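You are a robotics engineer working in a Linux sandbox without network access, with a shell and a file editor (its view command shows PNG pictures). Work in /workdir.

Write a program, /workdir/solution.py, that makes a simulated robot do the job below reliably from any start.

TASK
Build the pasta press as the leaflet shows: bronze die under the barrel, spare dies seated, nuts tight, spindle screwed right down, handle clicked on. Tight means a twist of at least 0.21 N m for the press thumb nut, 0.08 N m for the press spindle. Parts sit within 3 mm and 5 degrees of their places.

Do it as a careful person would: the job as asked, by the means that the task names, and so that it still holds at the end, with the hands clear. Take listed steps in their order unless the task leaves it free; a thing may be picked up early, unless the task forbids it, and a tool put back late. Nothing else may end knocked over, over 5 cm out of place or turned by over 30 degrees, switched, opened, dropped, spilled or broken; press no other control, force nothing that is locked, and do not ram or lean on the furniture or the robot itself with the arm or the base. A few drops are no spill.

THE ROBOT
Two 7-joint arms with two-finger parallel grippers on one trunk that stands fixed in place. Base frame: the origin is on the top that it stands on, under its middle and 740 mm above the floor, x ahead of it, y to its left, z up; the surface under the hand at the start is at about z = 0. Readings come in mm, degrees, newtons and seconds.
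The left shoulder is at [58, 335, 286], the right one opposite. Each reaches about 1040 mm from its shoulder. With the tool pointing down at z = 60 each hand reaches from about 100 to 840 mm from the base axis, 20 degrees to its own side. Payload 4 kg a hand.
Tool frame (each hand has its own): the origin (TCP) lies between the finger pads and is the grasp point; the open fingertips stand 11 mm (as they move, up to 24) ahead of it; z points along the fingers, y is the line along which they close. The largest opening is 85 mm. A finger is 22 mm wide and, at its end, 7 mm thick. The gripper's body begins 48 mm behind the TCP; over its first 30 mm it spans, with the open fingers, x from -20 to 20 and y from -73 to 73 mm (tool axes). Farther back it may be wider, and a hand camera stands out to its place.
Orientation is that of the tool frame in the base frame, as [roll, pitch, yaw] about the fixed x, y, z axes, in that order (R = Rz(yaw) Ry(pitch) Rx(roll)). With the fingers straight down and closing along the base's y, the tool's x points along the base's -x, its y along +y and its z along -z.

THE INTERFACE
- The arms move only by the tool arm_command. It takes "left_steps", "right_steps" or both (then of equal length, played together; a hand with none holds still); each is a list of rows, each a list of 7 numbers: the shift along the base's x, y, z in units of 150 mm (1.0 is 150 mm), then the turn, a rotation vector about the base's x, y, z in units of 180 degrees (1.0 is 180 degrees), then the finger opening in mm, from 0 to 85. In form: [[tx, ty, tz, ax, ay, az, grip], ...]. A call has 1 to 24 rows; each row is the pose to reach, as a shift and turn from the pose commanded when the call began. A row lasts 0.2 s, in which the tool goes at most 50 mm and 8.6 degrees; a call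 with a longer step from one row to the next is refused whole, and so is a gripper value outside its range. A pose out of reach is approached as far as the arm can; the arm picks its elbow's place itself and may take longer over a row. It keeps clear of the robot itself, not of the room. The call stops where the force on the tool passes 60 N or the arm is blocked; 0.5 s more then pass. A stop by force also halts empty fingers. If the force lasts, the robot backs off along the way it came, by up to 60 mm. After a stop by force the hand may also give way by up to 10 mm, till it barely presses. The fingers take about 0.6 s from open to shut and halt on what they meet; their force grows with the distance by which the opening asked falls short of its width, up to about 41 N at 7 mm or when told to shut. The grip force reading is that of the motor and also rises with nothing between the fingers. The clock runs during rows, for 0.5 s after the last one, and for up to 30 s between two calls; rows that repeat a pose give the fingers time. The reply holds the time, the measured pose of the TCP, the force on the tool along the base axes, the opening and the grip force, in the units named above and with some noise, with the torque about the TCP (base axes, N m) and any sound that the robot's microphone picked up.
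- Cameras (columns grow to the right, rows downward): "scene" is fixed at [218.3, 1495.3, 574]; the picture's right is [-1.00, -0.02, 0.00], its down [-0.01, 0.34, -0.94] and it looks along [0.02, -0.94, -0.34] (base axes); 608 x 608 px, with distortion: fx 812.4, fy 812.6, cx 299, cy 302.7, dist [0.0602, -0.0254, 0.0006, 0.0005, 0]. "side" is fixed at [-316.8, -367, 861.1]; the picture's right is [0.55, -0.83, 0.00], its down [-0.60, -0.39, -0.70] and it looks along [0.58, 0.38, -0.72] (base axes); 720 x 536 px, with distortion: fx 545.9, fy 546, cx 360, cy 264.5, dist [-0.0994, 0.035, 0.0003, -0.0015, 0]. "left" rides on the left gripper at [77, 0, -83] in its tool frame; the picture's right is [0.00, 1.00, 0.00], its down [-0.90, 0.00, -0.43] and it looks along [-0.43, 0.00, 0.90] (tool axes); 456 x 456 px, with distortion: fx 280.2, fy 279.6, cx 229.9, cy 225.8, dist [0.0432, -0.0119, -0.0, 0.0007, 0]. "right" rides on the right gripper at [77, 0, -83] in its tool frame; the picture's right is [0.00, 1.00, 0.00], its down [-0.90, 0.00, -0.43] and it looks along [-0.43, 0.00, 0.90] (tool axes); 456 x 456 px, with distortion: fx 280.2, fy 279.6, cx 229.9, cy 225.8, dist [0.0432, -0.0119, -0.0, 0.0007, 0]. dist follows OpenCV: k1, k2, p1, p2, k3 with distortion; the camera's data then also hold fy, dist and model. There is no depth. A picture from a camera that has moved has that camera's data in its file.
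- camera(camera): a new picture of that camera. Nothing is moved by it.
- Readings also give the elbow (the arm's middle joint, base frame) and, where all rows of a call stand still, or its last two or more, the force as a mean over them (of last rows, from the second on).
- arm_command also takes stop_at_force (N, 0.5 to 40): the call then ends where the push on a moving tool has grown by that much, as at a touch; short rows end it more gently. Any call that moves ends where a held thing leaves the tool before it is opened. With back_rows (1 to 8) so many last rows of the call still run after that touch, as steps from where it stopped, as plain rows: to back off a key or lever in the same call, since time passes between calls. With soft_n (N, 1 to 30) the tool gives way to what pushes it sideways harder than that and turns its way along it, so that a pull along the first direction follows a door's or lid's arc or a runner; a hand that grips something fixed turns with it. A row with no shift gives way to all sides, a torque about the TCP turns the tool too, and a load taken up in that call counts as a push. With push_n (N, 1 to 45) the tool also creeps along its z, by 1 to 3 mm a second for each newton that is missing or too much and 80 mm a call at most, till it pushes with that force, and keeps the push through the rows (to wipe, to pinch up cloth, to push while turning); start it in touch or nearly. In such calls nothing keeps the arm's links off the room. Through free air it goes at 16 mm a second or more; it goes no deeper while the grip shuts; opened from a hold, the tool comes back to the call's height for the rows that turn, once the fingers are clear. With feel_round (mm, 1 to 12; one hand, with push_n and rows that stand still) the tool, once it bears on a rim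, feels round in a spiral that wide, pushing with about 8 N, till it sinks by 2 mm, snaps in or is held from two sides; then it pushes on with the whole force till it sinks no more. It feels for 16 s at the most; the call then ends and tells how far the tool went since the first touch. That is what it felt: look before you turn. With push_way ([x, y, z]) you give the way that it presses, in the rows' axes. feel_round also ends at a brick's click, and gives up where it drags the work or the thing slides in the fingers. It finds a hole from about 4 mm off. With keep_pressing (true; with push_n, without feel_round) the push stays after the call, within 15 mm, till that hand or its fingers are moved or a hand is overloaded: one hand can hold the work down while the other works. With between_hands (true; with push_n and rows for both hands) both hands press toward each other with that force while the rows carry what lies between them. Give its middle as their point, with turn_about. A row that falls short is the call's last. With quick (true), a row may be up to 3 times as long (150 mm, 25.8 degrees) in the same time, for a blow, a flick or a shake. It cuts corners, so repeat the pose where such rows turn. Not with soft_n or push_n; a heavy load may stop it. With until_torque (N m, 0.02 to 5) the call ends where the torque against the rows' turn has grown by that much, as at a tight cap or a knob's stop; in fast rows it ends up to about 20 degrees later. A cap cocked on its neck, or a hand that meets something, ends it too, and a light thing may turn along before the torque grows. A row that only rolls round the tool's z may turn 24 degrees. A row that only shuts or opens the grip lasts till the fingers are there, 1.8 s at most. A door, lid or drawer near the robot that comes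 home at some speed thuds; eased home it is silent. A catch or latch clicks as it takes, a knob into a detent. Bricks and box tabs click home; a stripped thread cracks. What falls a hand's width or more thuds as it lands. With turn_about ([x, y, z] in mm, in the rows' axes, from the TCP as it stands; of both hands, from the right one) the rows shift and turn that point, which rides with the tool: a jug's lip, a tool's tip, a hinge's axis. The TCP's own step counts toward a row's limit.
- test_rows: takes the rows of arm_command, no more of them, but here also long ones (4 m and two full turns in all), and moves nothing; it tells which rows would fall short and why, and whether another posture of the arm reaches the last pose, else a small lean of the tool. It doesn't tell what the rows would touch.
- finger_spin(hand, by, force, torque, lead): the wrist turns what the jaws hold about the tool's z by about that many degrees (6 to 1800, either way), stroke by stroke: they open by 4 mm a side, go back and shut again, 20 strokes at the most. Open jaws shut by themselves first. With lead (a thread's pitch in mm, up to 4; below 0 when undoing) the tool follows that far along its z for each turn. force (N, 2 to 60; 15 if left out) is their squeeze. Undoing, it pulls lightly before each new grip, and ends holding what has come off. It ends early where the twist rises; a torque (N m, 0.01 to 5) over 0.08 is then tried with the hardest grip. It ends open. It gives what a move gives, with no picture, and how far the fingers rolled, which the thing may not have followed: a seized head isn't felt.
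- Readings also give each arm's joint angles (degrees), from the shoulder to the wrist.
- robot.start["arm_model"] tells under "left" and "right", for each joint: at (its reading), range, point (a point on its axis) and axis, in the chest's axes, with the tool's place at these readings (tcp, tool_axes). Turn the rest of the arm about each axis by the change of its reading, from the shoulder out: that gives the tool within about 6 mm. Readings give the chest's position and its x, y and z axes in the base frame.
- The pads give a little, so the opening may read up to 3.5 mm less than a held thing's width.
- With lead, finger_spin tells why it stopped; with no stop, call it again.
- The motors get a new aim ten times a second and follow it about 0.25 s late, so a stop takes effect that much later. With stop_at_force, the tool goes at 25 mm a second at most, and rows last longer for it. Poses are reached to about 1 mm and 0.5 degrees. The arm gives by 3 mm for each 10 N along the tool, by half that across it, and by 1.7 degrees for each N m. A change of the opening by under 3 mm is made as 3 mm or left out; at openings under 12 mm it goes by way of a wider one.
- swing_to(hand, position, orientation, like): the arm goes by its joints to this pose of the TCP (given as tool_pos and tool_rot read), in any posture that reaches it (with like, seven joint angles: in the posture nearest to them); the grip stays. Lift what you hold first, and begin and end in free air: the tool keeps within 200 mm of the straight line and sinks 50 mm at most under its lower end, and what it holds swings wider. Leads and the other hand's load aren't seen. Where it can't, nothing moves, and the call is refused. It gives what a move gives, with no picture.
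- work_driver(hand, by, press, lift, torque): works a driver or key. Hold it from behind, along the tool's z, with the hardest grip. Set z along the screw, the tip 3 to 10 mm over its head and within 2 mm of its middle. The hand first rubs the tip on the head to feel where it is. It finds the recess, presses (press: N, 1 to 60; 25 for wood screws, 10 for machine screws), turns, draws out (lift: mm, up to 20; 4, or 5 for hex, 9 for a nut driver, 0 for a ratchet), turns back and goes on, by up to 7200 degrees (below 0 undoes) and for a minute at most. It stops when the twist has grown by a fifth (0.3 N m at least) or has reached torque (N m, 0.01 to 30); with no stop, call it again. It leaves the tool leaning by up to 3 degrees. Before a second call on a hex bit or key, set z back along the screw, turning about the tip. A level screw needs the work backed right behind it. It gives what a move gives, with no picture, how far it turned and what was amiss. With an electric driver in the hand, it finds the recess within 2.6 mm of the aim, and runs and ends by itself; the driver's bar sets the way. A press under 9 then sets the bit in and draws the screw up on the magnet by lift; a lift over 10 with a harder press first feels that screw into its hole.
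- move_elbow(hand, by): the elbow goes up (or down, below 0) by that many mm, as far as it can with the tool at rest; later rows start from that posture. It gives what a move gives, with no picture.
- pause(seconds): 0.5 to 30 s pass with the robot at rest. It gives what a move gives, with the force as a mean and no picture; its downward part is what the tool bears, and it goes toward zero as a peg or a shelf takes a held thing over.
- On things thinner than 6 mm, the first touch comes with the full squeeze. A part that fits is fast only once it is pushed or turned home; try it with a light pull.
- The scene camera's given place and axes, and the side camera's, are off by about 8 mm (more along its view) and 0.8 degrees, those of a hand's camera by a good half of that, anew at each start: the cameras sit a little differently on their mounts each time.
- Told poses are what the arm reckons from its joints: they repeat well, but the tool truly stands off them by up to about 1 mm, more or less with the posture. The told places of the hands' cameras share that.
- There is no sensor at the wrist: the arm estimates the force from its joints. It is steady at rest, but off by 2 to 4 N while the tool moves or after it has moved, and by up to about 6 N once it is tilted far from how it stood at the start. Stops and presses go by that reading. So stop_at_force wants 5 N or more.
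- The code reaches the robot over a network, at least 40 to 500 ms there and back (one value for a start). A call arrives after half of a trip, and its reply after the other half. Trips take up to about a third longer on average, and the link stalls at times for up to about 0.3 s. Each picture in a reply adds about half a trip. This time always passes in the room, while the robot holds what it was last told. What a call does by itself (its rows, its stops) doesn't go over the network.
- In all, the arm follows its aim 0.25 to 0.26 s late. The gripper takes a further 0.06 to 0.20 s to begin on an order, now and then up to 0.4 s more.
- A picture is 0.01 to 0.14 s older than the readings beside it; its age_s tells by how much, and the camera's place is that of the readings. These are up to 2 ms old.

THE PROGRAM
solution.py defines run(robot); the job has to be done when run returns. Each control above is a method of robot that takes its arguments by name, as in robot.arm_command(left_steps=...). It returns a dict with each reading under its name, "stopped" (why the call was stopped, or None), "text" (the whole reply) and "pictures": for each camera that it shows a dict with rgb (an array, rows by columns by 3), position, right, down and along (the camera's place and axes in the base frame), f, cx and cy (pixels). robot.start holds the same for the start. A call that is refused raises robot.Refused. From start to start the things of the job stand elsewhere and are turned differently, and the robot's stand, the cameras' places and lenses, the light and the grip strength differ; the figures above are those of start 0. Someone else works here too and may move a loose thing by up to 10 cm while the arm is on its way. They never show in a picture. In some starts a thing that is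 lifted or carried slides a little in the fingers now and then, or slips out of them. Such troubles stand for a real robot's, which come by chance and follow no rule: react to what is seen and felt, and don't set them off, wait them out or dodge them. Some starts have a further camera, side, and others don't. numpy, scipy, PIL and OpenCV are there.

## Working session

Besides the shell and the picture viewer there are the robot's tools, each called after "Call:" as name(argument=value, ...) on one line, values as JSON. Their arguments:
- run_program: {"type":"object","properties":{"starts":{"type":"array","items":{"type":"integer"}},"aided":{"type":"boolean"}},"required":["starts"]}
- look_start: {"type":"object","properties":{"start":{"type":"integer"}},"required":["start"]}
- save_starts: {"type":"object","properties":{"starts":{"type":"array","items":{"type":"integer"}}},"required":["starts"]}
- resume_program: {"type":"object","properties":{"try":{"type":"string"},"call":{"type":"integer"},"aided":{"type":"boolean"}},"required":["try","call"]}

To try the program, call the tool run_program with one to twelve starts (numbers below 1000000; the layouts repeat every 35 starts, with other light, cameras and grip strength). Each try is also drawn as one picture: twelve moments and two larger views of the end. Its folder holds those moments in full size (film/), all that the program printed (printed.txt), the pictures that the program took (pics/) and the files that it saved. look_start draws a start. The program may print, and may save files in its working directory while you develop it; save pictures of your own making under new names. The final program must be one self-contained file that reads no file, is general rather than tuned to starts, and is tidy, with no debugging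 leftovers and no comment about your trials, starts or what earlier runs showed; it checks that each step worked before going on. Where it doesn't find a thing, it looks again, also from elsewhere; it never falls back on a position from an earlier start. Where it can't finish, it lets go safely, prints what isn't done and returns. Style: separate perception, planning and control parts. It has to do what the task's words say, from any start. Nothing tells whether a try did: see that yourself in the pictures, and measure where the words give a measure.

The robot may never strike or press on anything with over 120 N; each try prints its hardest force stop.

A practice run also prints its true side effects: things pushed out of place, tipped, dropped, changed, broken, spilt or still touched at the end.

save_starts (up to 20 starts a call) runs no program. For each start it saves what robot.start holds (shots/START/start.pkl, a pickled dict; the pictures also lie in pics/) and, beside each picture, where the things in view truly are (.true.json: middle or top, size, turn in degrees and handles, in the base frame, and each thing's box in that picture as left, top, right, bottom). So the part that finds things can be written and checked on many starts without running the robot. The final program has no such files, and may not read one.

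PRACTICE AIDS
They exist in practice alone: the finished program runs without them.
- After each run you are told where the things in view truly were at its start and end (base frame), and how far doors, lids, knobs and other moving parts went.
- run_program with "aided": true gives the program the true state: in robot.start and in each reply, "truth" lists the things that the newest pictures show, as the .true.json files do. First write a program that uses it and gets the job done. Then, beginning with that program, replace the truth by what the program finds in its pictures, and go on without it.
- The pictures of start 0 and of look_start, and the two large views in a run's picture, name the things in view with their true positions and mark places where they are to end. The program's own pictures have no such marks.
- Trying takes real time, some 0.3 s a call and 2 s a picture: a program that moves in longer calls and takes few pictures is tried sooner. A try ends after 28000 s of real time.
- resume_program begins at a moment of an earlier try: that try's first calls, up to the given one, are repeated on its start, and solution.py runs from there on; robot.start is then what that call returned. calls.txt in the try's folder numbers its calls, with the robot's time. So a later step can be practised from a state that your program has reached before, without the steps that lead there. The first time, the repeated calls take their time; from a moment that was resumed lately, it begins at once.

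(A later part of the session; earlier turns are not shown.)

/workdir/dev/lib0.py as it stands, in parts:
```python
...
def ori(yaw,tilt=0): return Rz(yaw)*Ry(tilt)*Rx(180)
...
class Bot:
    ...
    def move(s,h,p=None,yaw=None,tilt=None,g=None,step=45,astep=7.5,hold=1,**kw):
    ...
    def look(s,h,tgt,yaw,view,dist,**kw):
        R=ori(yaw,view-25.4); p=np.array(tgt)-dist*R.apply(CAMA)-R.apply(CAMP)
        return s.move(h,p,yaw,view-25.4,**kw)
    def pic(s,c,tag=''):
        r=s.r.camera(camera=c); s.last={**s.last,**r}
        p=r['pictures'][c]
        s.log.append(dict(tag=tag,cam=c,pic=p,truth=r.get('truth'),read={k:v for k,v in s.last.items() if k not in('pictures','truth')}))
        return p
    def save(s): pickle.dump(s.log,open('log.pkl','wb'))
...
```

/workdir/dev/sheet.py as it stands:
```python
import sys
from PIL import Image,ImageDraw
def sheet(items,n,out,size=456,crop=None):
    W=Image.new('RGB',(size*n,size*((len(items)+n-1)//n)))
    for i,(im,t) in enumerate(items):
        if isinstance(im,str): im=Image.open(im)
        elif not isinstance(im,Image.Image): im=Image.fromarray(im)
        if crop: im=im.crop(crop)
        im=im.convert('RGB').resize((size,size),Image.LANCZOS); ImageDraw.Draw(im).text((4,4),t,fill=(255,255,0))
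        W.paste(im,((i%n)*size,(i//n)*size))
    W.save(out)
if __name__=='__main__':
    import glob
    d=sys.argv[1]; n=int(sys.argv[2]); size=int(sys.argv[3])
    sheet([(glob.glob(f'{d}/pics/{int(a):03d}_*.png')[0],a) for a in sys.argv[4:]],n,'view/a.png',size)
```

Call:
run_program(starts=[0], aided=true)

```text
start 0: the program crashed; ended at 57 s after 33 calls; force stops 1, the hardest at 71 N; side effects: press plate is still touched; picture: runs/007_start0/film.png
truly, at the start (base frame, mm): pasta press base middle [279.0, 235.0, 110.0], turned 12.0 degrees; catch dish middle [452.0, 554.0, 12.0], turned -158.0 degrees; white die middle [172.0, 53.0, 8.0], turned 157.0 degrees; red die middle [276.0, -182.0, 8.0], turned 151.0 degrees; short press column middle [357.0, -165.0, 31.0], turned -69.0 degrees; long press column middle [435.0, -132.0, 60.0], turned -90.0 degrees; short press column middle [501.0, -102.0, 31.0], turned 87.0 degrees; long press column middle [435.0, -187.0, 60.0], turned -90.0 degrees; die plate middle [336.0, 416.0, 6.0], turned -145.0 degrees; bronze die middle [86.0, -101.0, 8.0], turned -117.0 degrees; press barrel middle [158.0, 520.0, 32.0], turned 127.0 degrees; press piston middle [630.0, -215.0, 38.0], turned 50.0 degrees; press bridge middle [510.0, 393.0, 11.0], turned -83.0 degrees; press thumb nut middle [254.0, -12.0, 8.0], turned -3.0 degrees; press thumb nut middle [342.0, -101.0, 8.0], turned -179.0 degrees; press spindle middle [435.0, -244.0, 52.0], turned -90.0 degrees
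truly, at the end (base frame, mm): pasta press base middle [279.0, 236.0, 110.0], turned 12.0 degrees; catch dish middle [452.0, 554.0, 12.0], turned -158.0 degrees; white die middle [172.0, 53.0, 8.0], turned 157.0 degrees; red die middle [276.0, -182.0, 8.0], turned 151.0 degrees; short press column middle [357.0, -165.0, 31.0], turned -69.0 degrees; long press column middle [435.0, -132.0, 60.0], turned -90.0 degrees; short press column middle [501.0, -102.0, 31.0], turned 87.0 degrees; long press column middle [435.0, -187.0, 60.0], turned -90.0 degrees; die plate middle [337.0, 406.0, 6.0], turned -145.0 degrees; bronze die middle [86.0, -101.0, 8.0], turned -117.0 degrees; press barrel middle [158.0, 520.0, 32.0], turned 127.0 degrees; press piston middle [630.0, -215.0, 38.0], turned 50.0 degrees; press bridge middle [510.0, 393.0, 11.0], turned -83.0 degrees; press thumb nut middle [254.0, -12.0, 8.0], turned -3.0 degrees; press thumb nut middle [342.0, -101.0, 8.0], turned -179.0 degrees; press spindle middle [435.0, -244.0, 52.0], turned -90.0 degrees
70, 10, 88, -53] stop None
right [400.   0. 350.] 0 0 err [ 0.  -0.5  0.3] 0.1 F [0.0, -0.5, -0.2] gap 56.4 0.1 J [28, 24, -26, 70, 10, 88, -53] stop None
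right [400.   0. 350.] 0 0 err [ 0.  -0.5  0.3] 0.1 F [0.2, -0.3, -0.2] gap 28.4 0.0 J [28, 24, -26, 70, 10, 88, -53] stop None
right [400.   0. 350.] 0 0 err [ 0.  -0.5  0.3] 0.1 F [0.2, -0.2, -0.2] gap 8.9 0.1 J [28, 24, -26, 70, 10, 88, -53] stop None
right [400. -80. 420.] -90 90 err [-6.2  8.8  0. ] 2.3 F [-2.7, 0.3, -1.8] gap 39.6 0.0 J [-25, 24, -21, 120, -78, 87, -38] stop stopped in row 19 (right hand): the arm was blocked (upper arm on something outside); the commanded pose is now the measured one
right [ 400. -250.  380.] -90 0 err [ 0.1 -0.1  0.4] 0.3 F [-0.5, 0.6, 0.2] gap 85.1 0.0 J [-6, 6, -22, 88, 2, 87, -105] stop None
left [400. 250. 400.] 90 0 err [ 48.5  37.3 -93.4] 141.4 F [-1.3, -0.2, 1.1] gap 85.1 0.2 J [52, 61, 37, 74, 34, 113, 18] stop None
right [400.  -67.  403.9] -90 65 err [0.3 0.4 0.1] 0.2 F [-1.9, -1.9, -2.9] gap 85.1 0.0 J [-19, 11, -19, 111, -65, 76, -62] stop None
left [158. 520. 330.] 60 0 err [109.  -30.1 -76. ] 136.3 F [-0.8, -0.6, 0.7] gap 73.3 0.1 J [34, 49, -5, 145, 56, 84, -49] stop None
left [158. 520. 132.] 60 0 err [105.5 -23.5 -46. ] 132.4 F [-0.3, -0.1, 1.8] gap 73.3 0.0 J [35, 78, -2, 136, 64, 70, -72] stop stopped in row 7 (left hand): the force on the tool passed its limit at 71 N (the readings are from after the stop); the commanded pose is now the measured one
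Traceback (most recent call last):
  File "solution.py", line 89, in run
    show('left','barrel',P('press barrel',62),60,28,48,(45,85))
    ~~~~^^^^^^^^^^^^^^^^^^^^^^^^^^^^^^^^^^^^^^^^^^^^^^^^^^^^^^^
  File "solution.py", line 80, in show
    b.move(h,p,step=25); b.move(h,g=0,hold=4); b.pic(h,name+' grip')
    ~~~~~~^^^^^^^^^^^^^
  File "solution.py", line 39, in move
    s.last=s.r.arm_command(**{h+'_steps':[[float(x) for x in r] for r in rows]},**kw)
           ~~~~~~~~~~~~~~~^^^^^^^^^^^^^^^^^^^^^^^^^^^^^^^^^^^^^^^^^^^^^^^^^^^^^^^^^^^
Refused: row 1 steps farther than a row can; nothing moved
```

```bash
cd /workdir; d=$(ls -d runs/* | tail -1); echo $d; ls $d/pics | grep png | tr '\n' ' '
```

```text
runs/007_start0
000_left.png 000_right.png 000_scene.png 000_side.png 008_left.png 011_left.png 013_left.png 015_left.png 018_left.png 019_right.png 021_left.png 022_right.png 024_left.png 026_right.png 028_left.png 029_right.png 032_left.png 040_left.png 
```

```bash
cd /workdir; cut -c1-220 runs/007_start0/printed.txt | sed -n '1,4p'; python3 dev/sheet.py runs/007_start0 3 600 8 13 15 18 24 32
```

```text
right [ 400. -300.  330.] -90 0 err [ 0.4 -0.5  0.4] 0.1 F [0.1, 0.8, -0.8] gap 85.1 0.2 J [8, 5, 4, 97, 0, 78, -94] stop None
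left [400.  152.  453.9] 90 65 err [ 48.7  37.  -92.9] 141.4 F [1.9, 0.4, 0.0] gap 85.1 0.0 J [35, 35, 14, 56, 7, 117, 30] stop None
right [400.   0. 350.] -90 0 err [-0.1 -0.1  0. ] 0.1 F [-0.2, 0.6, 0.0] gap 85.1 0.0 J [38, 23, -9, 70, 3, 87, -137] stop None
right [400.   0. 350.] -90 0 err [-0.1  0.  -0.1] 0.1 F [-0.1, 0.5, 0.0] gap 56.1 0.1 J [38, 23, -9, 70, 3, 87, -137] stop None
```

View /workdir/view/a.png

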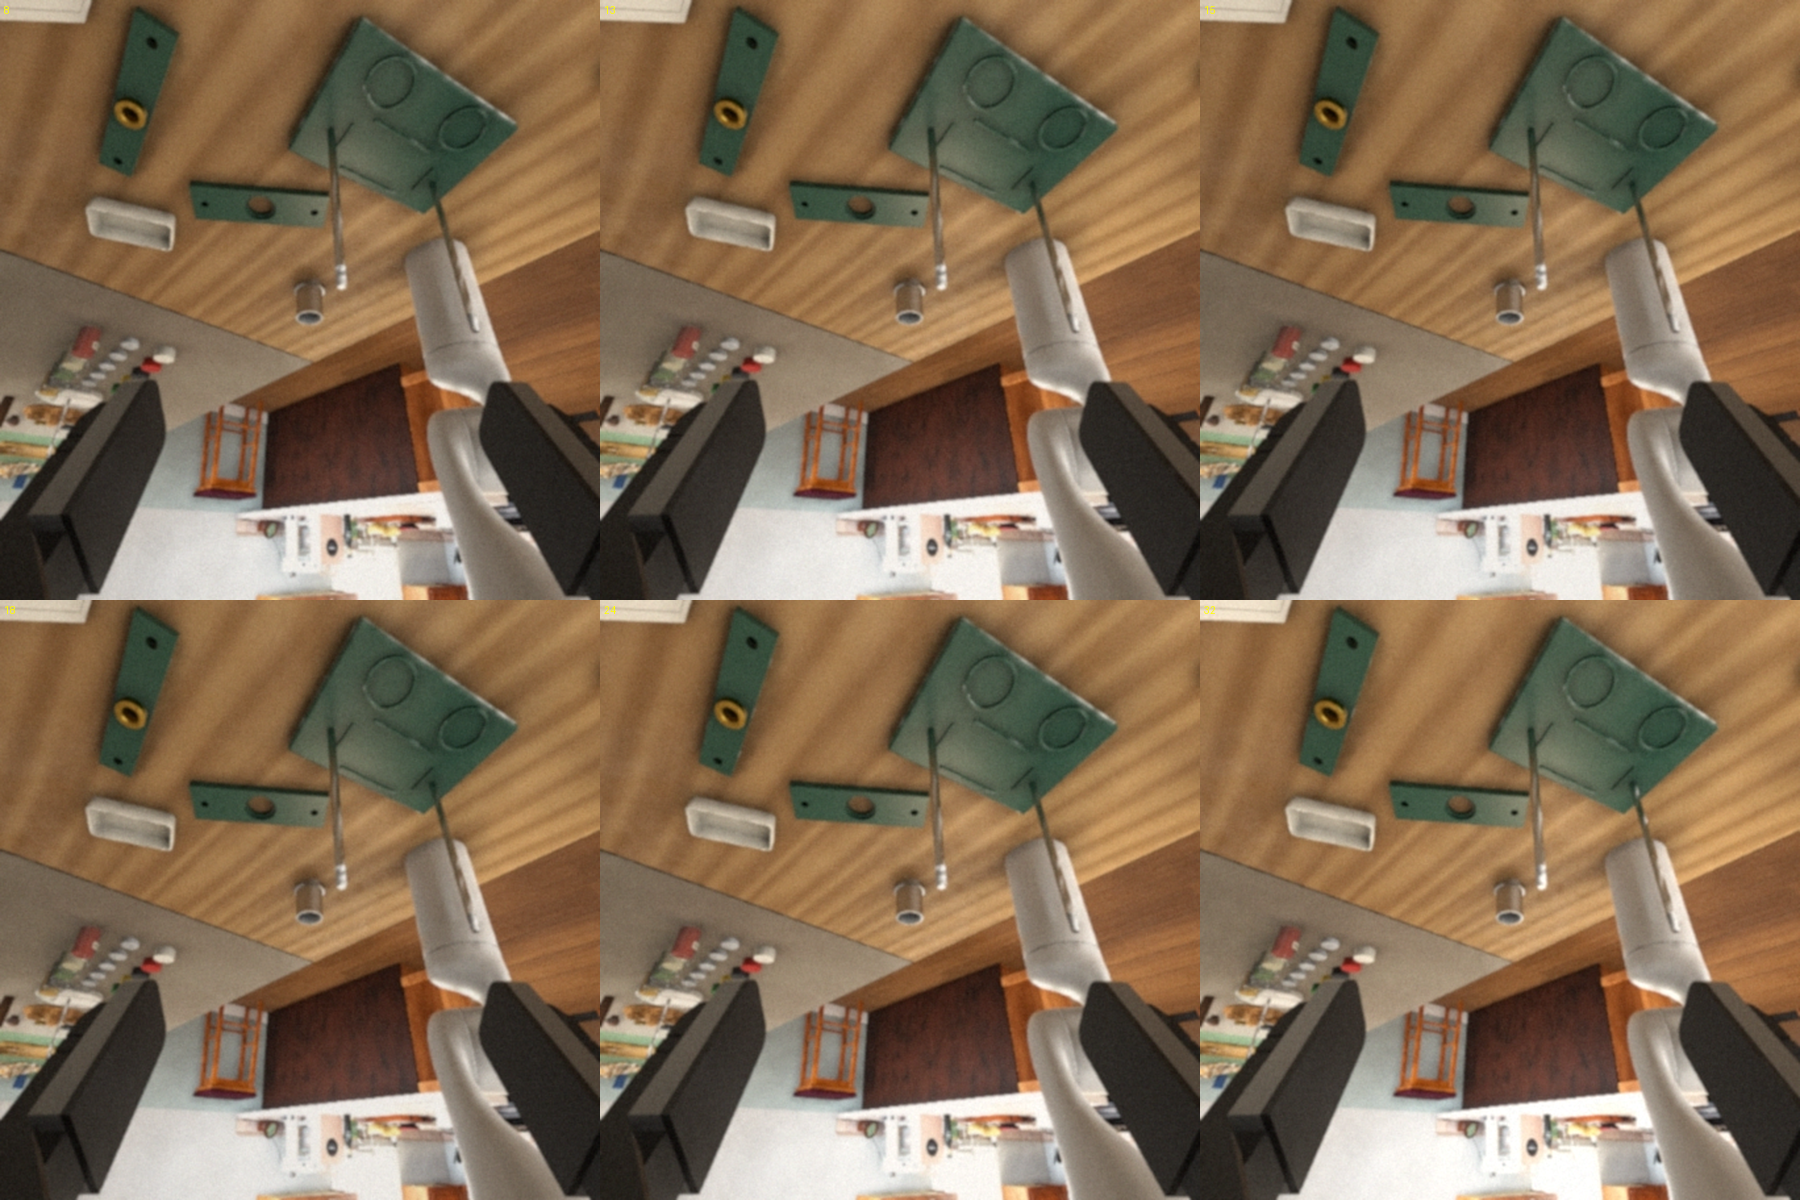

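```bash
cd /workdir; cat > dev/kin0.py <<'E'
import pickle,numpy as np,re,sys
from scipy.spatial.transform import Rotation as Rot
sys.path.insert(0,'/workdir/dev')
from lib0 import *
d=pickle.load(open('/workdir/shots/0/start.pkl','rb'))
def fk(h,q):
    m=d['arm_model'][h]; T=np.eye(4); pts=[]
    for i in range(7):
        a=np.array(m['axis'][i]); p=np.array(m['point'][i]); pts.append(T[:3,:3]@p+T[:3,3])
        R=Rot.from_rotvec(a/np.linalg.norm(a)*np.radians(q[i]-m['at'][i])).as_matrix()
        E=np.eye(4);E[:3,:3]=R;E[:3,3]=p-R@p;T=T@E
    pts.append(T[:3,:3]@m['tcp']+T[:3,3])
    return np.array(pts)+[0,0,286]
def swivel(P):
    S,E,W=P[1],P[3],P[5]; u=(W-S)/np.linalg.norm(W-S); e=E-S; e-=u*(e@u); z=np.array([0,0,1.]); z-=u*(z@u); 
    return np.degrees(np.arctan2(np.cross(z,e)@u,z@e))
if __name__=='__main__':
    print(np.round(fk('right',[-25, 24, -21, 120, -78, 87, -38])))
    for l in open('/workdir/runs/005_start0/printed.txt'):
        m=re.match(r'(left|right) (\[.*?\]) (\S+) (\S+) .*J (\[.*?\])',l)
        if m and ('330.' in m[2] or ' 24.' in m[2] or m[4]!='0'):
            P=fk(m[1],eval(m[5])); print(m[1][0],m[2],m[3],m[4],m[5],'elbow',np.round(P[3]),'sw',round(swivel(P)))
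E
python3 dev/kin0.py | awk 'NR<=8 || NR%2==0' | head -60
```

```text
[[  60. -330.  158.]
 [  58. -335.  286.]
 [ 133. -377.  478.]
 [ 211. -407.  671.]
 [ 340. -389.  509.]
 [ 405. -383.  425.]
 [ 400. -216.  422.]
 [ 395.  -74.  418.]]
l [400. 220. 330.] -130 0 [-20, 10, -45, 94, 7, 79, 104] elbow [122. 360. 701.] sw -10
l [244.3 398.4 189.9] 102 50 [-83, 27, -22, 126, -23, 70, -27] elbow [ 77. 518. 662.] sw -11
r [330. -50. 330.] -78 0 [34, 12, -14, 90, 3, 79, -126] elbow [ 134. -287.  698.] sw 4
r [330. -50. 330.] -78 0 [35, 12, -13, 90, 2, 79, -126] elbow [ 134. -285.  698.] sw 4
r [ 435. -244.  330.] -90 0 [13, 10, 1, 91, 0, 79, -103] elbow [ 133. -319.  700.] sw 0
r [400.  -31.8 401.8] -90 45 [8, 7, -6, 99, -46, 70, -88] elbow [ 111. -328.  704.] sw 1
r [ 435. -244.  330.] -90 0 [15, 11, 2, 90, -1, 79, -102] elbow [ 139. -314.  699.] sw 0
r [ 276. -182.  330.] 0 0 [25, -6, -9, 108, -1, 78, -33] elbow [  22. -354.  704.] sw -2
r [ 276. -182.  330.] 0 0 [23, -6, -10, 108, -1, 78, -33] elbow [  21. -353.  704.] sw -2
r [400.  -14.9 371.3] -90 85 [-20, 28, -27, 123, -85, 73, -32] elbow [ 241. -402.  659.] sw 14
r [ 276. -182.   24.] 0 0 [32, 32, -3, 140, 12, 8, -46] elbow [ 252. -217.  643.] sw 3
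r [ 276. -182.  330.] 0 0 [19, -6, -13, 108, -2, 78, -32] elbow [  19. -350.  704.] sw -3
r [ 342. -101.   24.] -45 0 [32, 37, -9, 122, 14, 22, -98] elbow [ 277. -201.  623.] sw 6
r [ 342. -101.  330.] -45 0 [26, 8, -16, 94, 2, 78, -87] elbow [ 114. -310.  703.] sw 3
r [400.  -14.9 371.3] -90 85 [-24, 30, -34, 123, -84, 69, -32] elbow [ 247. -420.  652.] sw 18
r [ 342. -101.   24.] -45 0 [31, 37, -10, 122, 17, 22, -100] elbow [ 279. -205.  623.] sw 7
r [ 342. -101.  330.] -45 0 [24, 8, -18, 94, 3, 78, -87] elbow [ 114. -312.  703.] sw 4
r [ 357. -165.  330.] -45 0 [15, 5, -15, 97, 1, 78, -75] elbow [  95. -326.  705.] sw 2
r [400.  -29.9 372.6] -90 85 [-19, 27, -23, 124, -84, 76, -32] elbow [ 237. -397.  662.] sw 11
r [ 357. -165.  330.] -45 0 [17, 5, -13, 98, 1, 78, -76] elbow [  95. -325.  705.] sw 2
r [ 435. -187.  330.] -90 0 [17, 13, -5, 87, 1, 80, -112] elbow [ 152. -308.  696.] sw 2
r [400.  -44.8 373.9] -90 85 [-25, 28, -28, 123, -81, 75, -33] elbow [ 234. -418.  659.] sw 14
r [ 435. -187.  330.] -90 0 [16, 13, -6, 88, 1, 79, -112] elbow [ 152. -309.  696.] sw 2
r [ 630. -215.  330.] -90 0 [10, 40, -3, 45, 2, 96, -102] elbow [ 327. -288.  609.] sw 4
r [400.  -29.9 372.6] -90 85 [-20, 27, -24, 124, -84, 76, -32] elbow [ 235. -400.  662.] sw 12
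r [ 630. -215.  330.] -90 0 [11, 39, -1, 46, 1, 95, -101] elbow [ 321. -285.  613.] sw 2
l [467.7 109.2 330. ] 45 0 [-4, 30, -55, 75, 24, 87, -94] elbow [265. 352. 653.] sw -31
l [467.7 109.2 330. ] 45 0 [-4, 30, -56, 75, 24, 87, -95] elbow [265. 353. 653.] sw -31
l [400.  12. 371.] 90 85 [-47, 64, -87, 122, -51, 21, -57] elbow [308. 612. 476.] sw -69
l [467.7 109.2  24. ] 45 0 [4, 50, -38, 102, 43, 44, -110] elbow [380. 314. 559.] sw -29
l [467.7 109.2 330. ] 45 0 [-3, 30, -54, 75, 24, 87, -94] elbow [265. 349. 653.] sw -30
l [510. 393. 330.] -83 0 [-48, 48, -93, 77, 49, 101, 49] elbow [257. 567. 572.] sw -67
l [400.  12. 371.] 90 85 [-47, 62, -86, 123, -55, 22, -53] elbow [303. 607. 489.] sw -67
l [510. 393. 330.] -83 0 [-48, 47, -91, 76, 48, 100, 50] elbow [254. 563. 578.] sw -65
l [336. 416. 330.] 35 0 [-108, 9, -99, 103, 9, 78, -28] elbow [ 30. 383. 703.] sw -12
l [400.  12. 371.] 90 85 [-148, -32, -134, 123, -91, 110, -31] elbow [244. 196. 640.] sw 24
l [336. 416. 330.] 35 0 [-108, 9, -98, 103, 8, 78, -26] elbow [ 30. 383. 703.] sw -12
l [452. 554.  24.] 22 0 [-60, 54, -49, 104, 54, 49, -38] elbow [222. 626. 537.] sw -39
l [400.    8.5 378.5] 90 45 [-21, 12, -46, 100, -37, 58, -96] elbow [135. 367. 699.] sw -11
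```

View /workdir/runs/007_start0/film.png

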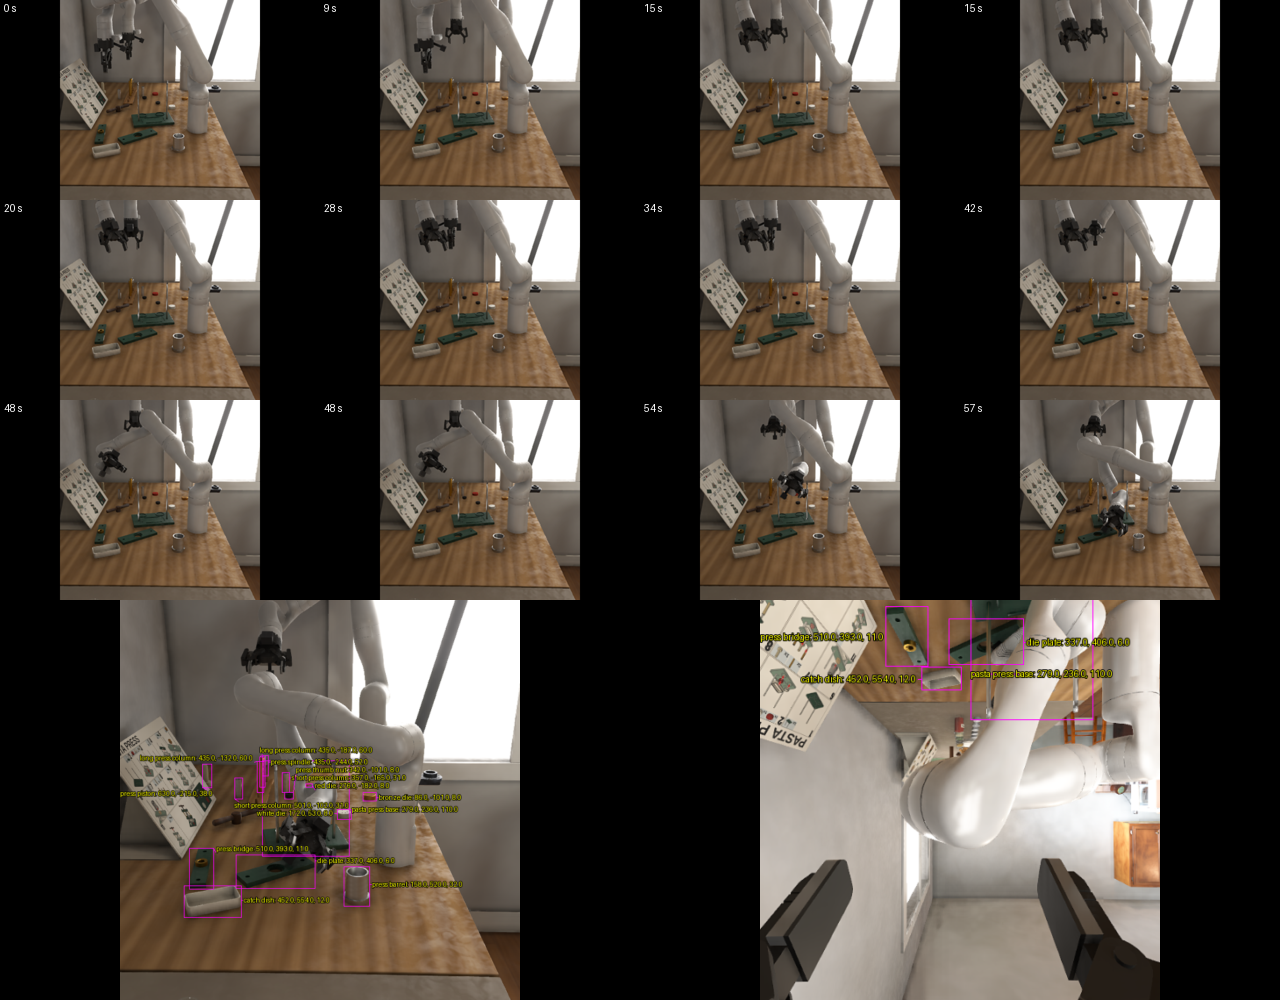

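```bash
cd /workdir; cat > dev/ortho0.py <<'E'
import pickle,numpy as np,cv2,sys
from PIL import Image
def proj(p,P):
    R=np.array([p['right'],p['down'],p['along']]); q=(P-p['position'])@R.T
    z=np.maximum(q[...,2],1); x=q[...,0]/z;y=q[...,1]/z; r2=x*x+y*y; k=p['dist']
    d=1+k[0]*r2+k[1]*r2*r2
    u=p['f']*(x*d+2*k[2]*x*y+k[3]*(r2+2*x*x))+p['cx']; v=p['fy']*(y*d+k[2]*(r2+2*y*y)+2*k[3]*x*y)+p['cy']
    bad=(q[...,2]<1)|(r2>1.6); u[bad]=-1
    return u.astype('f4'),v.astype('f4')
if __name__=='__main__':
    X,Y=np.meshgrid(np.arange(900,-300,-4.),np.arange(1000,-1000,-4.),indexing='ij'); P=np.stack([X,Y,0*X],-1)
    ims=[]
    for s in map(int,sys.argv[1:]):
        d=pickle.load(open(f'shots/{s}/start.pkl','rb')); p=d['pictures']['side']
        im=cv2.remap(p['rgb'],*proj(p,P),cv2.INTER_LINEAR)
        for y in range(-800,801,200): cv2.line(im,((1000-y)//4,0),((1000-y)//4,8),(255,0,0)); cv2.putText(im,str(y),((1000-y)//4-12,20),0,0.35,(255,0,0))
        for x in range(-200,801,200): cv2.line(im,(0,(900-x)//4),(8,(900-x)//4),(255,0,0));cv2.putText(im,str(x),(10,(900-x)//4+4),0,0.35,(255,0,0))
        cv2.putText(im,str(s),(440,290),0,0.8,(0,255,0),2); ims.append(im)
    Image.fromarray(np.vstack([np.hstack(ims[i:i+3]) for i in range(0,len(ims),3)])).save('view/a.png')
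E
python3 dev/ortho0.py 0 1 2 4 6 10 12 27 30
```

```text
(no output)
```

View /workdir/view/a.png

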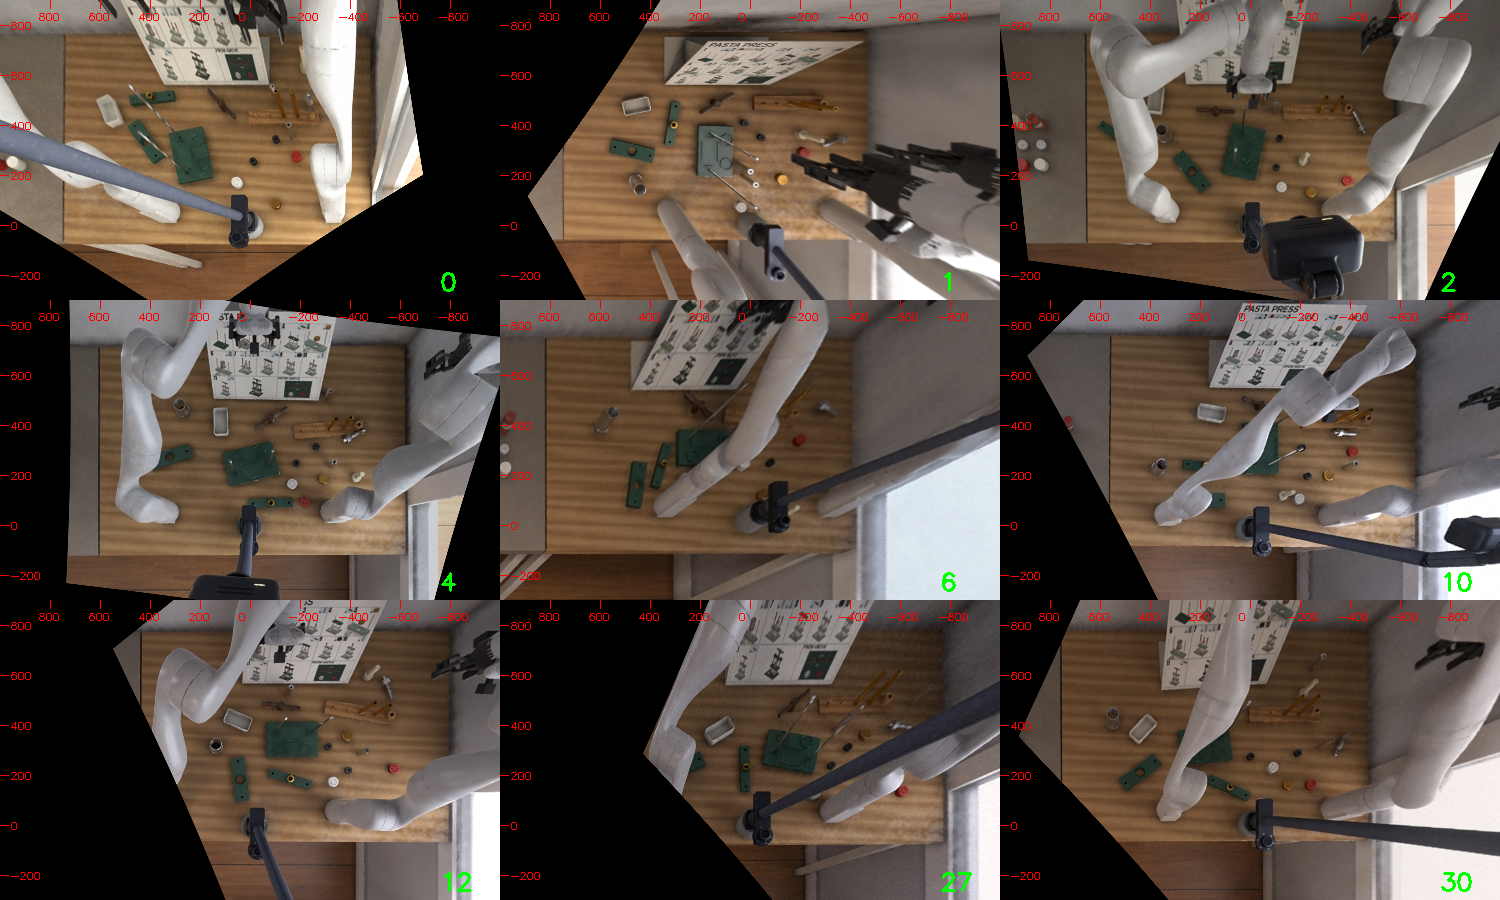

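```bash
cd /workdir; cat > dev/kin1.py <<'E'
import re,sys; sys.path.insert(0,'/workdir/dev')
from kin0 import *
def fkj(h,q):
    m=d['arm_model'][h]; Rr=np.eye(3); t=np.zeros(3); pts=[];ax=[]
    for i in range(7):
        a=np.array(m['axis'][i]); a=a/np.linalg.norm(a); p=np.array(m['point'][i]); pts.append(Rr@p+t); ax.append(Rr@a)
        R=cv2.Rodrigues(a*np.radians(q[i]-m['at'][i]))[0]
        t=t+Rr@(p-R@p); Rr=Rr@R
    tcp=Rr@m['tcp']+t
    J=np.array([np.r_[np.cross(a,tcp-p)/1000,a] for a,p in zip(ax,pts)]).T
    return tcp+[0,0,286],Rr@np.array(m['tool_axes']).T,J
def track(h,q,path,W,kn=0,home=None):
    q=np.array(q,float)
    for p,R in path:
        for it in range(3):
            t,Rr,J=fkj(h,q); e=np.r_[(p-t)/1000,cv2.Rodrigues(R@Rr.T)[0][:,0]]
            Ji=W[:,None]*J.T@np.linalg.inv(J*W@J.T+1e-5*np.eye(6))
            dq=np.degrees(Ji@e)
            if kn and it==0: dq+=(np.eye(7)-Ji@J)@(kn*(home-q))
            q+=dq
    return q
rec={'left':[],'right':[]}
for l in open('/workdir/runs/005_start0/printed.txt'):
    m=re.match(r'(left|right) \[(.*?)\] (\S+) (\S+) .*J (\[.*?\])',l)
    if m: rec[m[1]].append((np.array(m[2].split(),float),float(m[3]),float(m[4]),np.array(eval(m[5]),float)))
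for h in rec:
    out=[]
    for a,b in zip(rec[h][:-1],rec[h][1:]):
        n=int(max(1,np.ceil(np.linalg.norm(b[0]-a[0])/45),np.ceil(np.hypot(b[1]-a[1],b[2]-a[2])/8)))
        if n<3: continue
        path=[(a[0]+(b[0]-a[0])*u,ori(a[1]+(b[1]-a[1])*u,a[2]+(b[2]-a[2])*u).as_matrix()) for u in np.arange(1,2*n+1)/2/n]
        q=track(h,a[3],path,np.ones(7))
        out.append((n,np.abs(q-b[3]).max(),np.linalg.norm(fk(h,q)[3]-fk(h,b[3])[3]),swivel(fk(h,a[3])),swivel(fk(h,q)),swivel(fk(h,b[3])),b[1],b[2]))
    out=np.array(out); print(h,np.percentile(out[:,1],[50,75,90,100]).round(1),np.percentile(out[:,2],[50,75,90,100]).round(1))
    print(out[np.argsort(-out[:,2])[:8]].round(0))
E
python3 dev/kin1.py
```

```text
left [ 0.9  2.3  4.4 20.4] [ 3.9  6.6 16.4 44.5]
[[ 13.  20.  44. -40. -30. -17.  90.   0.]
 [  7.   9.  35. -19.  -5. -12.  35.   0.]
 [  4.   5.  31.  30.  53.  59. 102. -25.]
 [ 10.   5.  30.  36.  -8. -14.  35.   0.]
 [ 22.   3.  18. -23. -61. -65. -83.   0.]
 [  7.   3.  15. -20.  -9. -12.  35.   0.]
 [ 12.   3.  13.  -3.  27.  30. 102.   0.]
 [  6.   8.  10. -17.  -9. -11.  90.  45.]]
right [ 1.2  2.2 14.3 19.2] [ 3.3  5.5 24.7 53.8]
[[  5.  19.  54.   3.   7.  18. -90.  85.]
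 [  5.  17.  47.   2.   5.  14. -90.  85.]
 [  5.  18.  46.   1.   3.  12. -90.  85.]
 [  5.  17.  45.   2.   5.  14. -90.  85.]
 [  5.  15.  39.   1.   4.  11. -90.  85.]
 [  5.  15.  35.   1.   3.  10. -90.  85.]
 [ 11.  14.  25.  12.  12.   5. -90.   0.]
 [ 11.  14.  24.  14.  15.   7. -90.   0.]]
```

```bash
mkdir -p /workdir/src; cd /workdir; cat > src/10_geometry.py <<'E'
import itertools

import cv2
import numpy as np
from scipy import ndimage
from scipy.spatial.transform import Rotation


# ======================================================================================
# Geometry.  Lengths are in mm, angles in degrees, poses are 4 x 4 matrices.
# ======================================================================================

X, Y, Z = np.eye(3)


def shift(x=0.0, y=0.0, z=0.0):
    pose = np.eye(4)
    pose[:3, 3] = x, y, z
    return pose


def turn(vector):
    """The pose that turns about the origin by a rotation vector."""
    pose = np.eye(4)
    pose[:3, :3] = cv2.Rodrigues(np.radians(np.asarray(vector, float)))[0]
    return pose


def turn_of(pose):
    return Rotation.from_matrix(pose[:3, :3]).as_rotvec(degrees=True)


def planar(x, y, z=0.0, yaw=0.0):
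    return shift(x, y, z) @ turn(Z * yaw)


def inverse(pose):
    result = np.eye(4)
    result[:3, :3] = pose[:3, :3].T
    result[:3, 3] = -pose[:3, :3].T @ pose[:3, 3]
    return result


def carry(pose, points):
    return np.asarray(points, float) @ pose[:3, :3].T + pose[:3, 3]


def moved(pose, offset):
    return shift(*offset) @ pose


def raised(pose, height):
    return shift(z=height) @ pose


def turned_about(pose, vector, point):
    return shift(*point) @ turn(vector) @ shift(*-np.asarray(point)) @ pose


def unit(vector):
    return vector / np.maximum(np.linalg.norm(vector, axis=-1, keepdims=True), 1e-9)


def wrap(angle):
    return (angle + 180.0) % 360.0 - 180.0


def heading(vector):
    return float(np.degrees(np.arctan2(vector[1], vector[0])))


def yaw_of(pose):
    return heading(pose[:3, 0])


def swing_between(start, end):
    """The shortest rotation vector that takes one direction into another."""
    axis = np.cross(start, end)
    return unit(axis) * np.degrees(np.arctan2(np.linalg.norm(axis), start @ end))


def distance(a, b):
    return float(np.linalg.norm(a[:3, 3] - b[:3, 3]))


def angle_between(a, b):
    cosine = (np.sum(a[:3, :3] * b[:3, :3]) - 1) / 2
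    return float(np.degrees(np.arccos(np.clip(cosine, -1, 1))))


POINTING_DOWN = np.diag([1.0, -1.0, -1.0, 1.0])


def tool_pose(position, yaw, lean=0.0):
    """The tool pointing down with its camera toward `yaw`, leaning toward the camera's side."""
    return planar(*position, yaw) @ turn(Y * lean) @ POINTING_DOWN


def yaw_and_swing(pose):
    """A tool's orientation as a yaw that follows a swing away from pointing down."""
    swing = swing_between(-Z, pose[:3, 2])
    yaw = yaw_of(turn(-swing) @ pose)
    return yaw, turn(-Z * yaw)[:3, :3] @ swing


class Solid:
    """A box or a cylinder (along its own z), given by its half sizes and its pose."""

    def __init__(self, round_, half, pose):
        self.round = round_
        self.half = np.array(half, float)
        self.pose = pose
        self.from_body = inverse(pose)

    def distance(self, points):
        """Signed distance of points, given in the body's frame."""
        local = carry(self.from_body, points)
        if self.round:
            over = np.stack([np.hypot(local[..., 0], local[..., 1]) - self.half[0],
                             np.abs(local[..., 2]) - self.half[2]], axis=-1)
        else:
            over = np.abs(local) - self.half
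        return np.linalg.norm(np.maximum(over, 0), axis=-1) + np.minimum(over.max(axis=-1), 0)

    def hides(self, eye, points, grow):
        """Which points lie behind the solid, grown by so much, as seen from the eye."""
        eye = carry(self.from_body, eye)
        ray = carry(self.from_body, points) - eye
        ray[np.abs(ray) < 1e-9] = 1e-9
        half = self.half + grow
        one, other = (-half - eye) / ray, (half - eye) / ray
        enter, leave = np.minimum(one, other), np.maximum(one, other)
        if self.round:
            a = ray[:, 0] ** 2 + ray[:, 1] ** 2
            b = ray[:, :2] @ eye[:2]
            root = np.sqrt(np.maximum(b * b - a * (eye[:2] @ eye[:2] - half[0] ** 2), 0))
            enter[:, 0] = enter[:, 1] = (-b - root) / a
            leave[:, 0] = leave[:, 1] = (-b + root) / a
        return np.maximum(enter.max(axis=1), 0) < np.minimum(leave.min(axis=1), 1)

    def surface(self, spacing):
        """Points spread over the surface, in the body's frame."""
        x, y, z = (np.linspace(-h, h, int(np.ceil(2 * h / spacing)) + 1) for h in self.half)
        grid = np.stack(np.meshgrid(x, y, z), axis=-1).reshape(-1, 3)
        grid = grid[(np.abs(grid) > self.half - 1e-6).any(axis=1)]
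        if self.round:
            square = np.abs(grid[:, :2]).max(axis=1, keepdims=True)
            grid[:, :2] = unit(grid[:, :2]) * square
        return carry(self.pose, grid)


def box(xs, ys, zs):
    low, high = np.array([xs, ys, zs], float).T
    return Solid(False, np.abs(high - low) / 2, shift(*(low + high) / 2))


def cylinder(radius, low, high, frame=np.eye(4)):
    return Solid(True, (radius, radius, (high - low) / 2), frame @ shift(z=(low + high) / 2))
E
cat > dev/meas0.py <<'E'
import sys,json,glob,numpy as np,cv2
from PIL import Image
sys.path.insert(0,'/workdir/dev')
def load(d,n):
    f=glob.glob(f'{d}/pics/{n:03d}_*.png')[0]
    p={k:(np.array(v) if isinstance(v,list) else v) for k,v in json.load(open(f[:-3]+'json')).items()}
    p['rgb']=np.array(Image.open(f).convert('RGB')); p['cam']=f.split('_')[-1][:-4]
    return p
E
cat dev/lib0.py > solution.py; cat >> solution.py <<'E'
def run(robot):
    b=Bot(robot)
    T=robot.start['truth']
    def get(n,i=0): return [t for t in T if t['name']==n][i]
    def P(n,z,i=0): c=get(n,i)['centre']; return [c[0],c[1],z]
    b.move('right',[430,-250,330],-90)
    b.move('left',[400,300,400],0,0)
    b.move('left',[400,250,420],90,0)
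    b.look('left',[400,0,420],90,90,260,hold=3)
    for yaw in (-90,0):
        for g in (85,56,28,8):
            b.move('right',[400,0,350],yaw,0,g=g,hold=4); b.pic('left','gripper %d %d'%(yaw,g))
            if yaw==0: b.pic('right','own %d'%g)
    b.move('right',[400,0,310],0,0,g=40,hold=3); b.pic('left','gripper high')
    b.move('right',[400,-40,310],90,0,g=40,hold=3); b.pic('left','gripper camside')
    b.move('right',[430,-250,400],-90,0,g=85)
    b.move('left',[400,250,400],90,0)
    b.look('right',[400,30,370],-90,90,175)
    def show(h,name,p,yaw,drop,w,ts):
        o='left' if h=='right' else 'right'; sg=1 if h=='left' else -1
        b.move(h,[p[0],p[1],330],yaw,0,g=min(85,w+25))
        b.move(h,[p[0],p[1],max(p[2]+70,110)],hold=3); b.pic(h,name+' above')
        b.move(h,p,step=25); b.move(h,g=0,hold=4); b.pic(h,name+' grip')
        b.move(h,[p[0],p[1],330]); 
        c=np.array([400,30,370.])
        b.move(h,c+[0,0,drop],90*sg,0,hold=3); b.pic(o,name+' side'); b.pic(h,name+' held')
        for t in ts:
            b.move(h,c-drop*ori(90*sg,t).apply([0,0,1]),90*sg,t,hold=3); b.pic(o,name+' t%d'%t)
        b.move(h,c+[0,0,drop],90,0)
        b.move(h,c+[0,0,drop],0,0,hold=3); b.pic(o,name+' side2')
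        b.move(h,[p[0],p[1],330],yaw,0); b.move(h,[p[0],p[1],p[2]+30]); b.move(h,p,step=10); b.move(h,g=min(85,w+25),hold=3)
        b.move(h,[p[0],p[1],330])
    try:
        show('left','barrel',P('press barrel',62),60,28,48,(45,80))
        print(robot.move_elbow(hand='left',by=200)['text'])
        show('left','dish',P('catch dish',26),22,12,56,())
        show('left','bridge',P('press bridge',24),97,12,36,())
        show('left','handle',[467.7,109.2,26],45,12,28,())
    finally: b.save()
E
```

```text
(no output)
```

Call:
run_program(starts=[0], aided=true)

```text
start 0: the program ran to its end; ended at 200 s after 111 calls; force stops 0; side effects: none; picture: runs/008_start0/film.png
truly, at the start (base frame, mm): pasta press base middle [279.0, 235.0, 110.0], turned 12.0 degrees; catch dish middle [452.0, 554.0, 12.0], turned -158.0 degrees; white die middle [172.0, 53.0, 8.0], turned 157.0 degrees; red die middle [276.0, -182.0, 8.0], turned 151.0 degrees; short press column middle [357.0, -165.0, 31.0], turned -69.0 degrees; long press column middle [435.0, -132.0, 60.0], turned -90.0 degrees; short press column middle [501.0, -102.0, 31.0], turned 87.0 degrees; long press column middle [435.0, -187.0, 60.0], turned -90.0 degrees; die plate middle [336.0, 416.0, 6.0], turned -145.0 degrees; bronze die middle [86.0, -101.0, 8.0], turned -117.0 degrees; press barrel middle [158.0, 520.0, 32.0], turned 127.0 degrees; press piston middle [630.0, -215.0, 38.0], turned 50.0 degrees; press bridge middle [510.0, 393.0, 11.0], turned -83.0 degrees; press thumb nut middle [254.0, -12.0, 8.0], turned -3.0 degrees; press thumb nut middle [342.0, -101.0, 8.0], turned -179.0 degrees; press spindle middle [435.0, -244.0, 52.0], turned -90.0 degrees
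truly, at the end (base frame, mm): pasta press base middle [279.0, 235.0, 110.0], turned 12.0 degrees; catch dish middle [452.0, 554.0, 12.0], turned -158.0 degrees; white die middle [172.0, 53.0, 8.0], turned 157.0 degrees; red die middle [276.0, -182.0, 8.0], turned 151.0 degrees; short press column middle [357.0, -165.0, 31.0], turned -69.0 degrees; long press column middle [435.0, -132.0, 60.0], turned -90.0 degrees; short press column middle [501.0, -102.0, 31.0], turned 87.0 degrees; long press column middle [435.0, -187.0, 60.0], turned -90.0 degrees; die plate middle [336.0, 416.0, 6.0], turned -145.0 degrees; bronze die middle [86.0, -101.0, 8.0], turned -117.0 degrees; press barrel middle [158.0, 521.0, 32.0], turned 130.0 degrees; press piston middle [630.0, -215.0, 38.0], turned 50.0 degrees; press bridge middle [510.0, 393.0, 11.0], turned -83.0 degrees; press thumb nut middle [254.0, -12.0, 8.0], turned -3.0 degrees; press thumb nut middle [342.0, -101.0, 8.0], turned -179.0 degrees; press spindle middle [435.0, -244.0, 52.0], turned -90.0 degrees
.2 F [-0.3, -0.4, -1.2] gap 36.0 40.6 J [-104, -31, -111, 68, -29, 99, -15] stop None
left [510. 393. 330.] 97 0 err [ 0.1  0.5 -0.4] 0.3 F [0.9, 0.0, -0.6] gap 36.0 40.6 J [-148, -40, -94, 77, -41, 97, -51] stop None
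left [510. 393.  54.] 97 0 err [-0.4  0.3 -0.6] 0.2 F [1.2, -1.1, 0.0] gap 36.0 40.9 J [-151, -59, -110, 102, -62, 66, -35] stop None
left [510. 393.  24.] 97 0 err [-0.6 -0.5  0. ] 0.2 F [1.2, -0.5, 0.7] gap 36.0 40.4 J [-152, -62, -113, 103, -65, 64, -33] stop None
left [510. 393.  24.] 97 0 err [-0.6 -0.6 -0.1] 0.2 F [1.1, -0.9, 2.0] gap 61.7 0.1 J [-152, -62, -113, 103, -65, 64, -33] stop None
left [510. 393. 330.] 97 0 err [-0.6  0.3  0. ] 0.1 F [1.7, -0.2, 0.7] gap 61.7 0.1 J [-148, -40, -95, 76, -40, 97, -51] stop None
left [467.7 109.2 330. ] 45 0 err [-0.7  0.2 -0.1] 0.2 F [0.0, 0.5, 0.8] gap 53.5 0.0 J [-114, -38, -102, 75, -37, 95, -40] stop None
left [467.7 109.2 110. ] 45 0 err [-0.4  0.3  0.1] 0.2 F [0.9, 0.7, 1.4] gap 53.5 0.0 J [-116, -51, -112, 98, -51, 67, -27] stop None
left [467.7 109.2  26. ] 45 0 err [ 0.1  0.4 -0.1] 0.1 F [1.0, -1.6, 0.3] gap 53.5 0.0 J [-119, -58, -119, 102, -60, 59, -22] stop None
left [467.7 109.2  26. ] 45 0 err [0.  0.3 0.3] 0.1 F [0.6, -1.4, 0.9] gap 27.7 40.3 J [-119, -58, -119, 102, -60, 59, -21] stop None
left [467.7 109.2 330. ] 45 0 err [-0.3  0.4  0. ] 0.2 F [-0.8, 0.2, -1.0] gap 27.7 40.7 J [-114, -37, -103, 75, -36, 95, -40] stop None
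left [400.  30. 382.] 90 0 err [-0.2 -0.1  0.1] 0.1 F [0.2, 0.0, 1.1] gap 27.7 40.0 J [-101, -41, -88, 68, -44, 108, -93] stop None
left [400.  30. 382.] 90 0 err [-0.1 -0.1  0.1] 0.1 F [0.3, 0.0, 1.0] gap 27.7 40.9 J [-101, -41, -88, 68, -44, 108, -93] stop None
left [400.  30. 382.] 0 0 err [0.1 0.1 0. ] 0.3 F [0.9, 0.1, -0.1] gap 27.7 40.7 J [-104, -31, -110, 68, -30, 100, -14] stop None
left [467.7 109.2 330. ] 45 0 err [-0.3  0.4  0.1] 0.1 F [1.0, 1.1, 0.3] gap 27.7 40.3 J [-114, -38, -101, 74, -37, 96, -39] stop None
left [467.7 109.2  56. ] 45 0 err [-0.6  0.4 -0.2] 0.1 F [1.1, -1.7, 1.2] gap 27.7 40.4 J [-118, -56, -116, 101, -57, 62, -23] stop None
left [467.7 109.2  26. ] 45 0 err [-0.2  0.1 -0.2] 0.1 F [1.3, -2.4, -0.2] gap 27.7 40.6 J [-118, -59, -118, 102, -61, 60, -21] stop None
left [467.7 109.2  26. ] 45 0 err [-0.3  0.2 -0.2] 0.2 F [1.2, -2.4, 0.2] gap 53.1 0.1 J [-118, -59, -118, 102, -61, 60, -21] stop None
left [467.7 109.2 330. ] 45 0 err [-0.4  0.3  0.2] 0.1 F [0.8, -0.5, 1.1] gap 53.1 0.0 J [-114, -38, -102, 75, -37, 95, -40] stop None
```

```bash
cd /workdir; d=$(ls -d runs/* | tail -1); echo $d; ls $d/pics | grep png | tr '\n' ' '; grep -v "stop None" $d/printed.txt | cut -c1-200 | head -30
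```

```text
runs/008_start0
000_left.png 000_right.png 000_scene.png 000_side.png 011_left.png 013_left.png 016_left.png 018_left.png 021_left.png 022_right.png 024_left.png 025_right.png 027_left.png 029_right.png 031_left.png 032_right.png 034_left.png 037_left.png 047_left.png 051_left.png 055_right.png 056_left.png 058_right.png 061_right.png 065_right.png 077_left.png 080_left.png 084_right.png 085_left.png 089_right.png 099_left.png 102_left.png 106_right.png 107_left.png 110_right.png 120_left.png 123_left.png 127_right.png 128_left.png 131_right.png time_s: 106.9
left_tool_pos: [157.9, 519.5, 329.8]
left_tool_rot: [-179.9, 0.1, 59.9]
left_ft_force: [0.1, 1.3, 1.3]
left_wrist_torque: [-0.16, -0.02, -0.17]
left_finger_gap: 73.3
left_finger_force: 0.1
left_joint angles: [-174.8, 20.9, -131.4, 112.3, 15.8, 82.3, -20.6]
left_elbow: [-87.0, 326.9, 681.0]
left hand out of reach, approached as far as the arm can: row 1
right_tool_pos: [400.2, -37.0, 403.8]
right_tool_rot: [179.5, 64.5, -90.4]
right_ft_force: [-1.3, -2.3, -2.2]
right_wrist_torque: [0.21, -0.1, -0.1]
right_finger_gap: 85.1
right_finger_force: 0.0
right_joint angles: [-0.6, 10.1, -3.2, 111.2, -68.3, 75.0, -62.4]
right_elbow: [132.8, -335.9, 700.1]
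chest position: [0.2, 0.1, 286.0]
chest axes: [[1.0, 0.0, 0.0], [0.0, 1.0, 0.0], [0.0, 0.0, 1.0]]
```

```bash
cd /workdir; python3 - <<'E'
import sys; sys.path.insert(0,'dev')
from sheet import sheet
import glob
d='runs/008_start0'
f=lambda a:glob.glob(f'{d}/pics/{a:03d}_*.png')[0]
from PIL import Image
it=[(Image.open(f(a)).rotate(180),str(a)) for a in (11,16,21,34,37,55,58,61,89,110,131)]+[(f(47),'47')]
sheet(it,4,'view/a.png',456)
E
```

```text
(no output)
```

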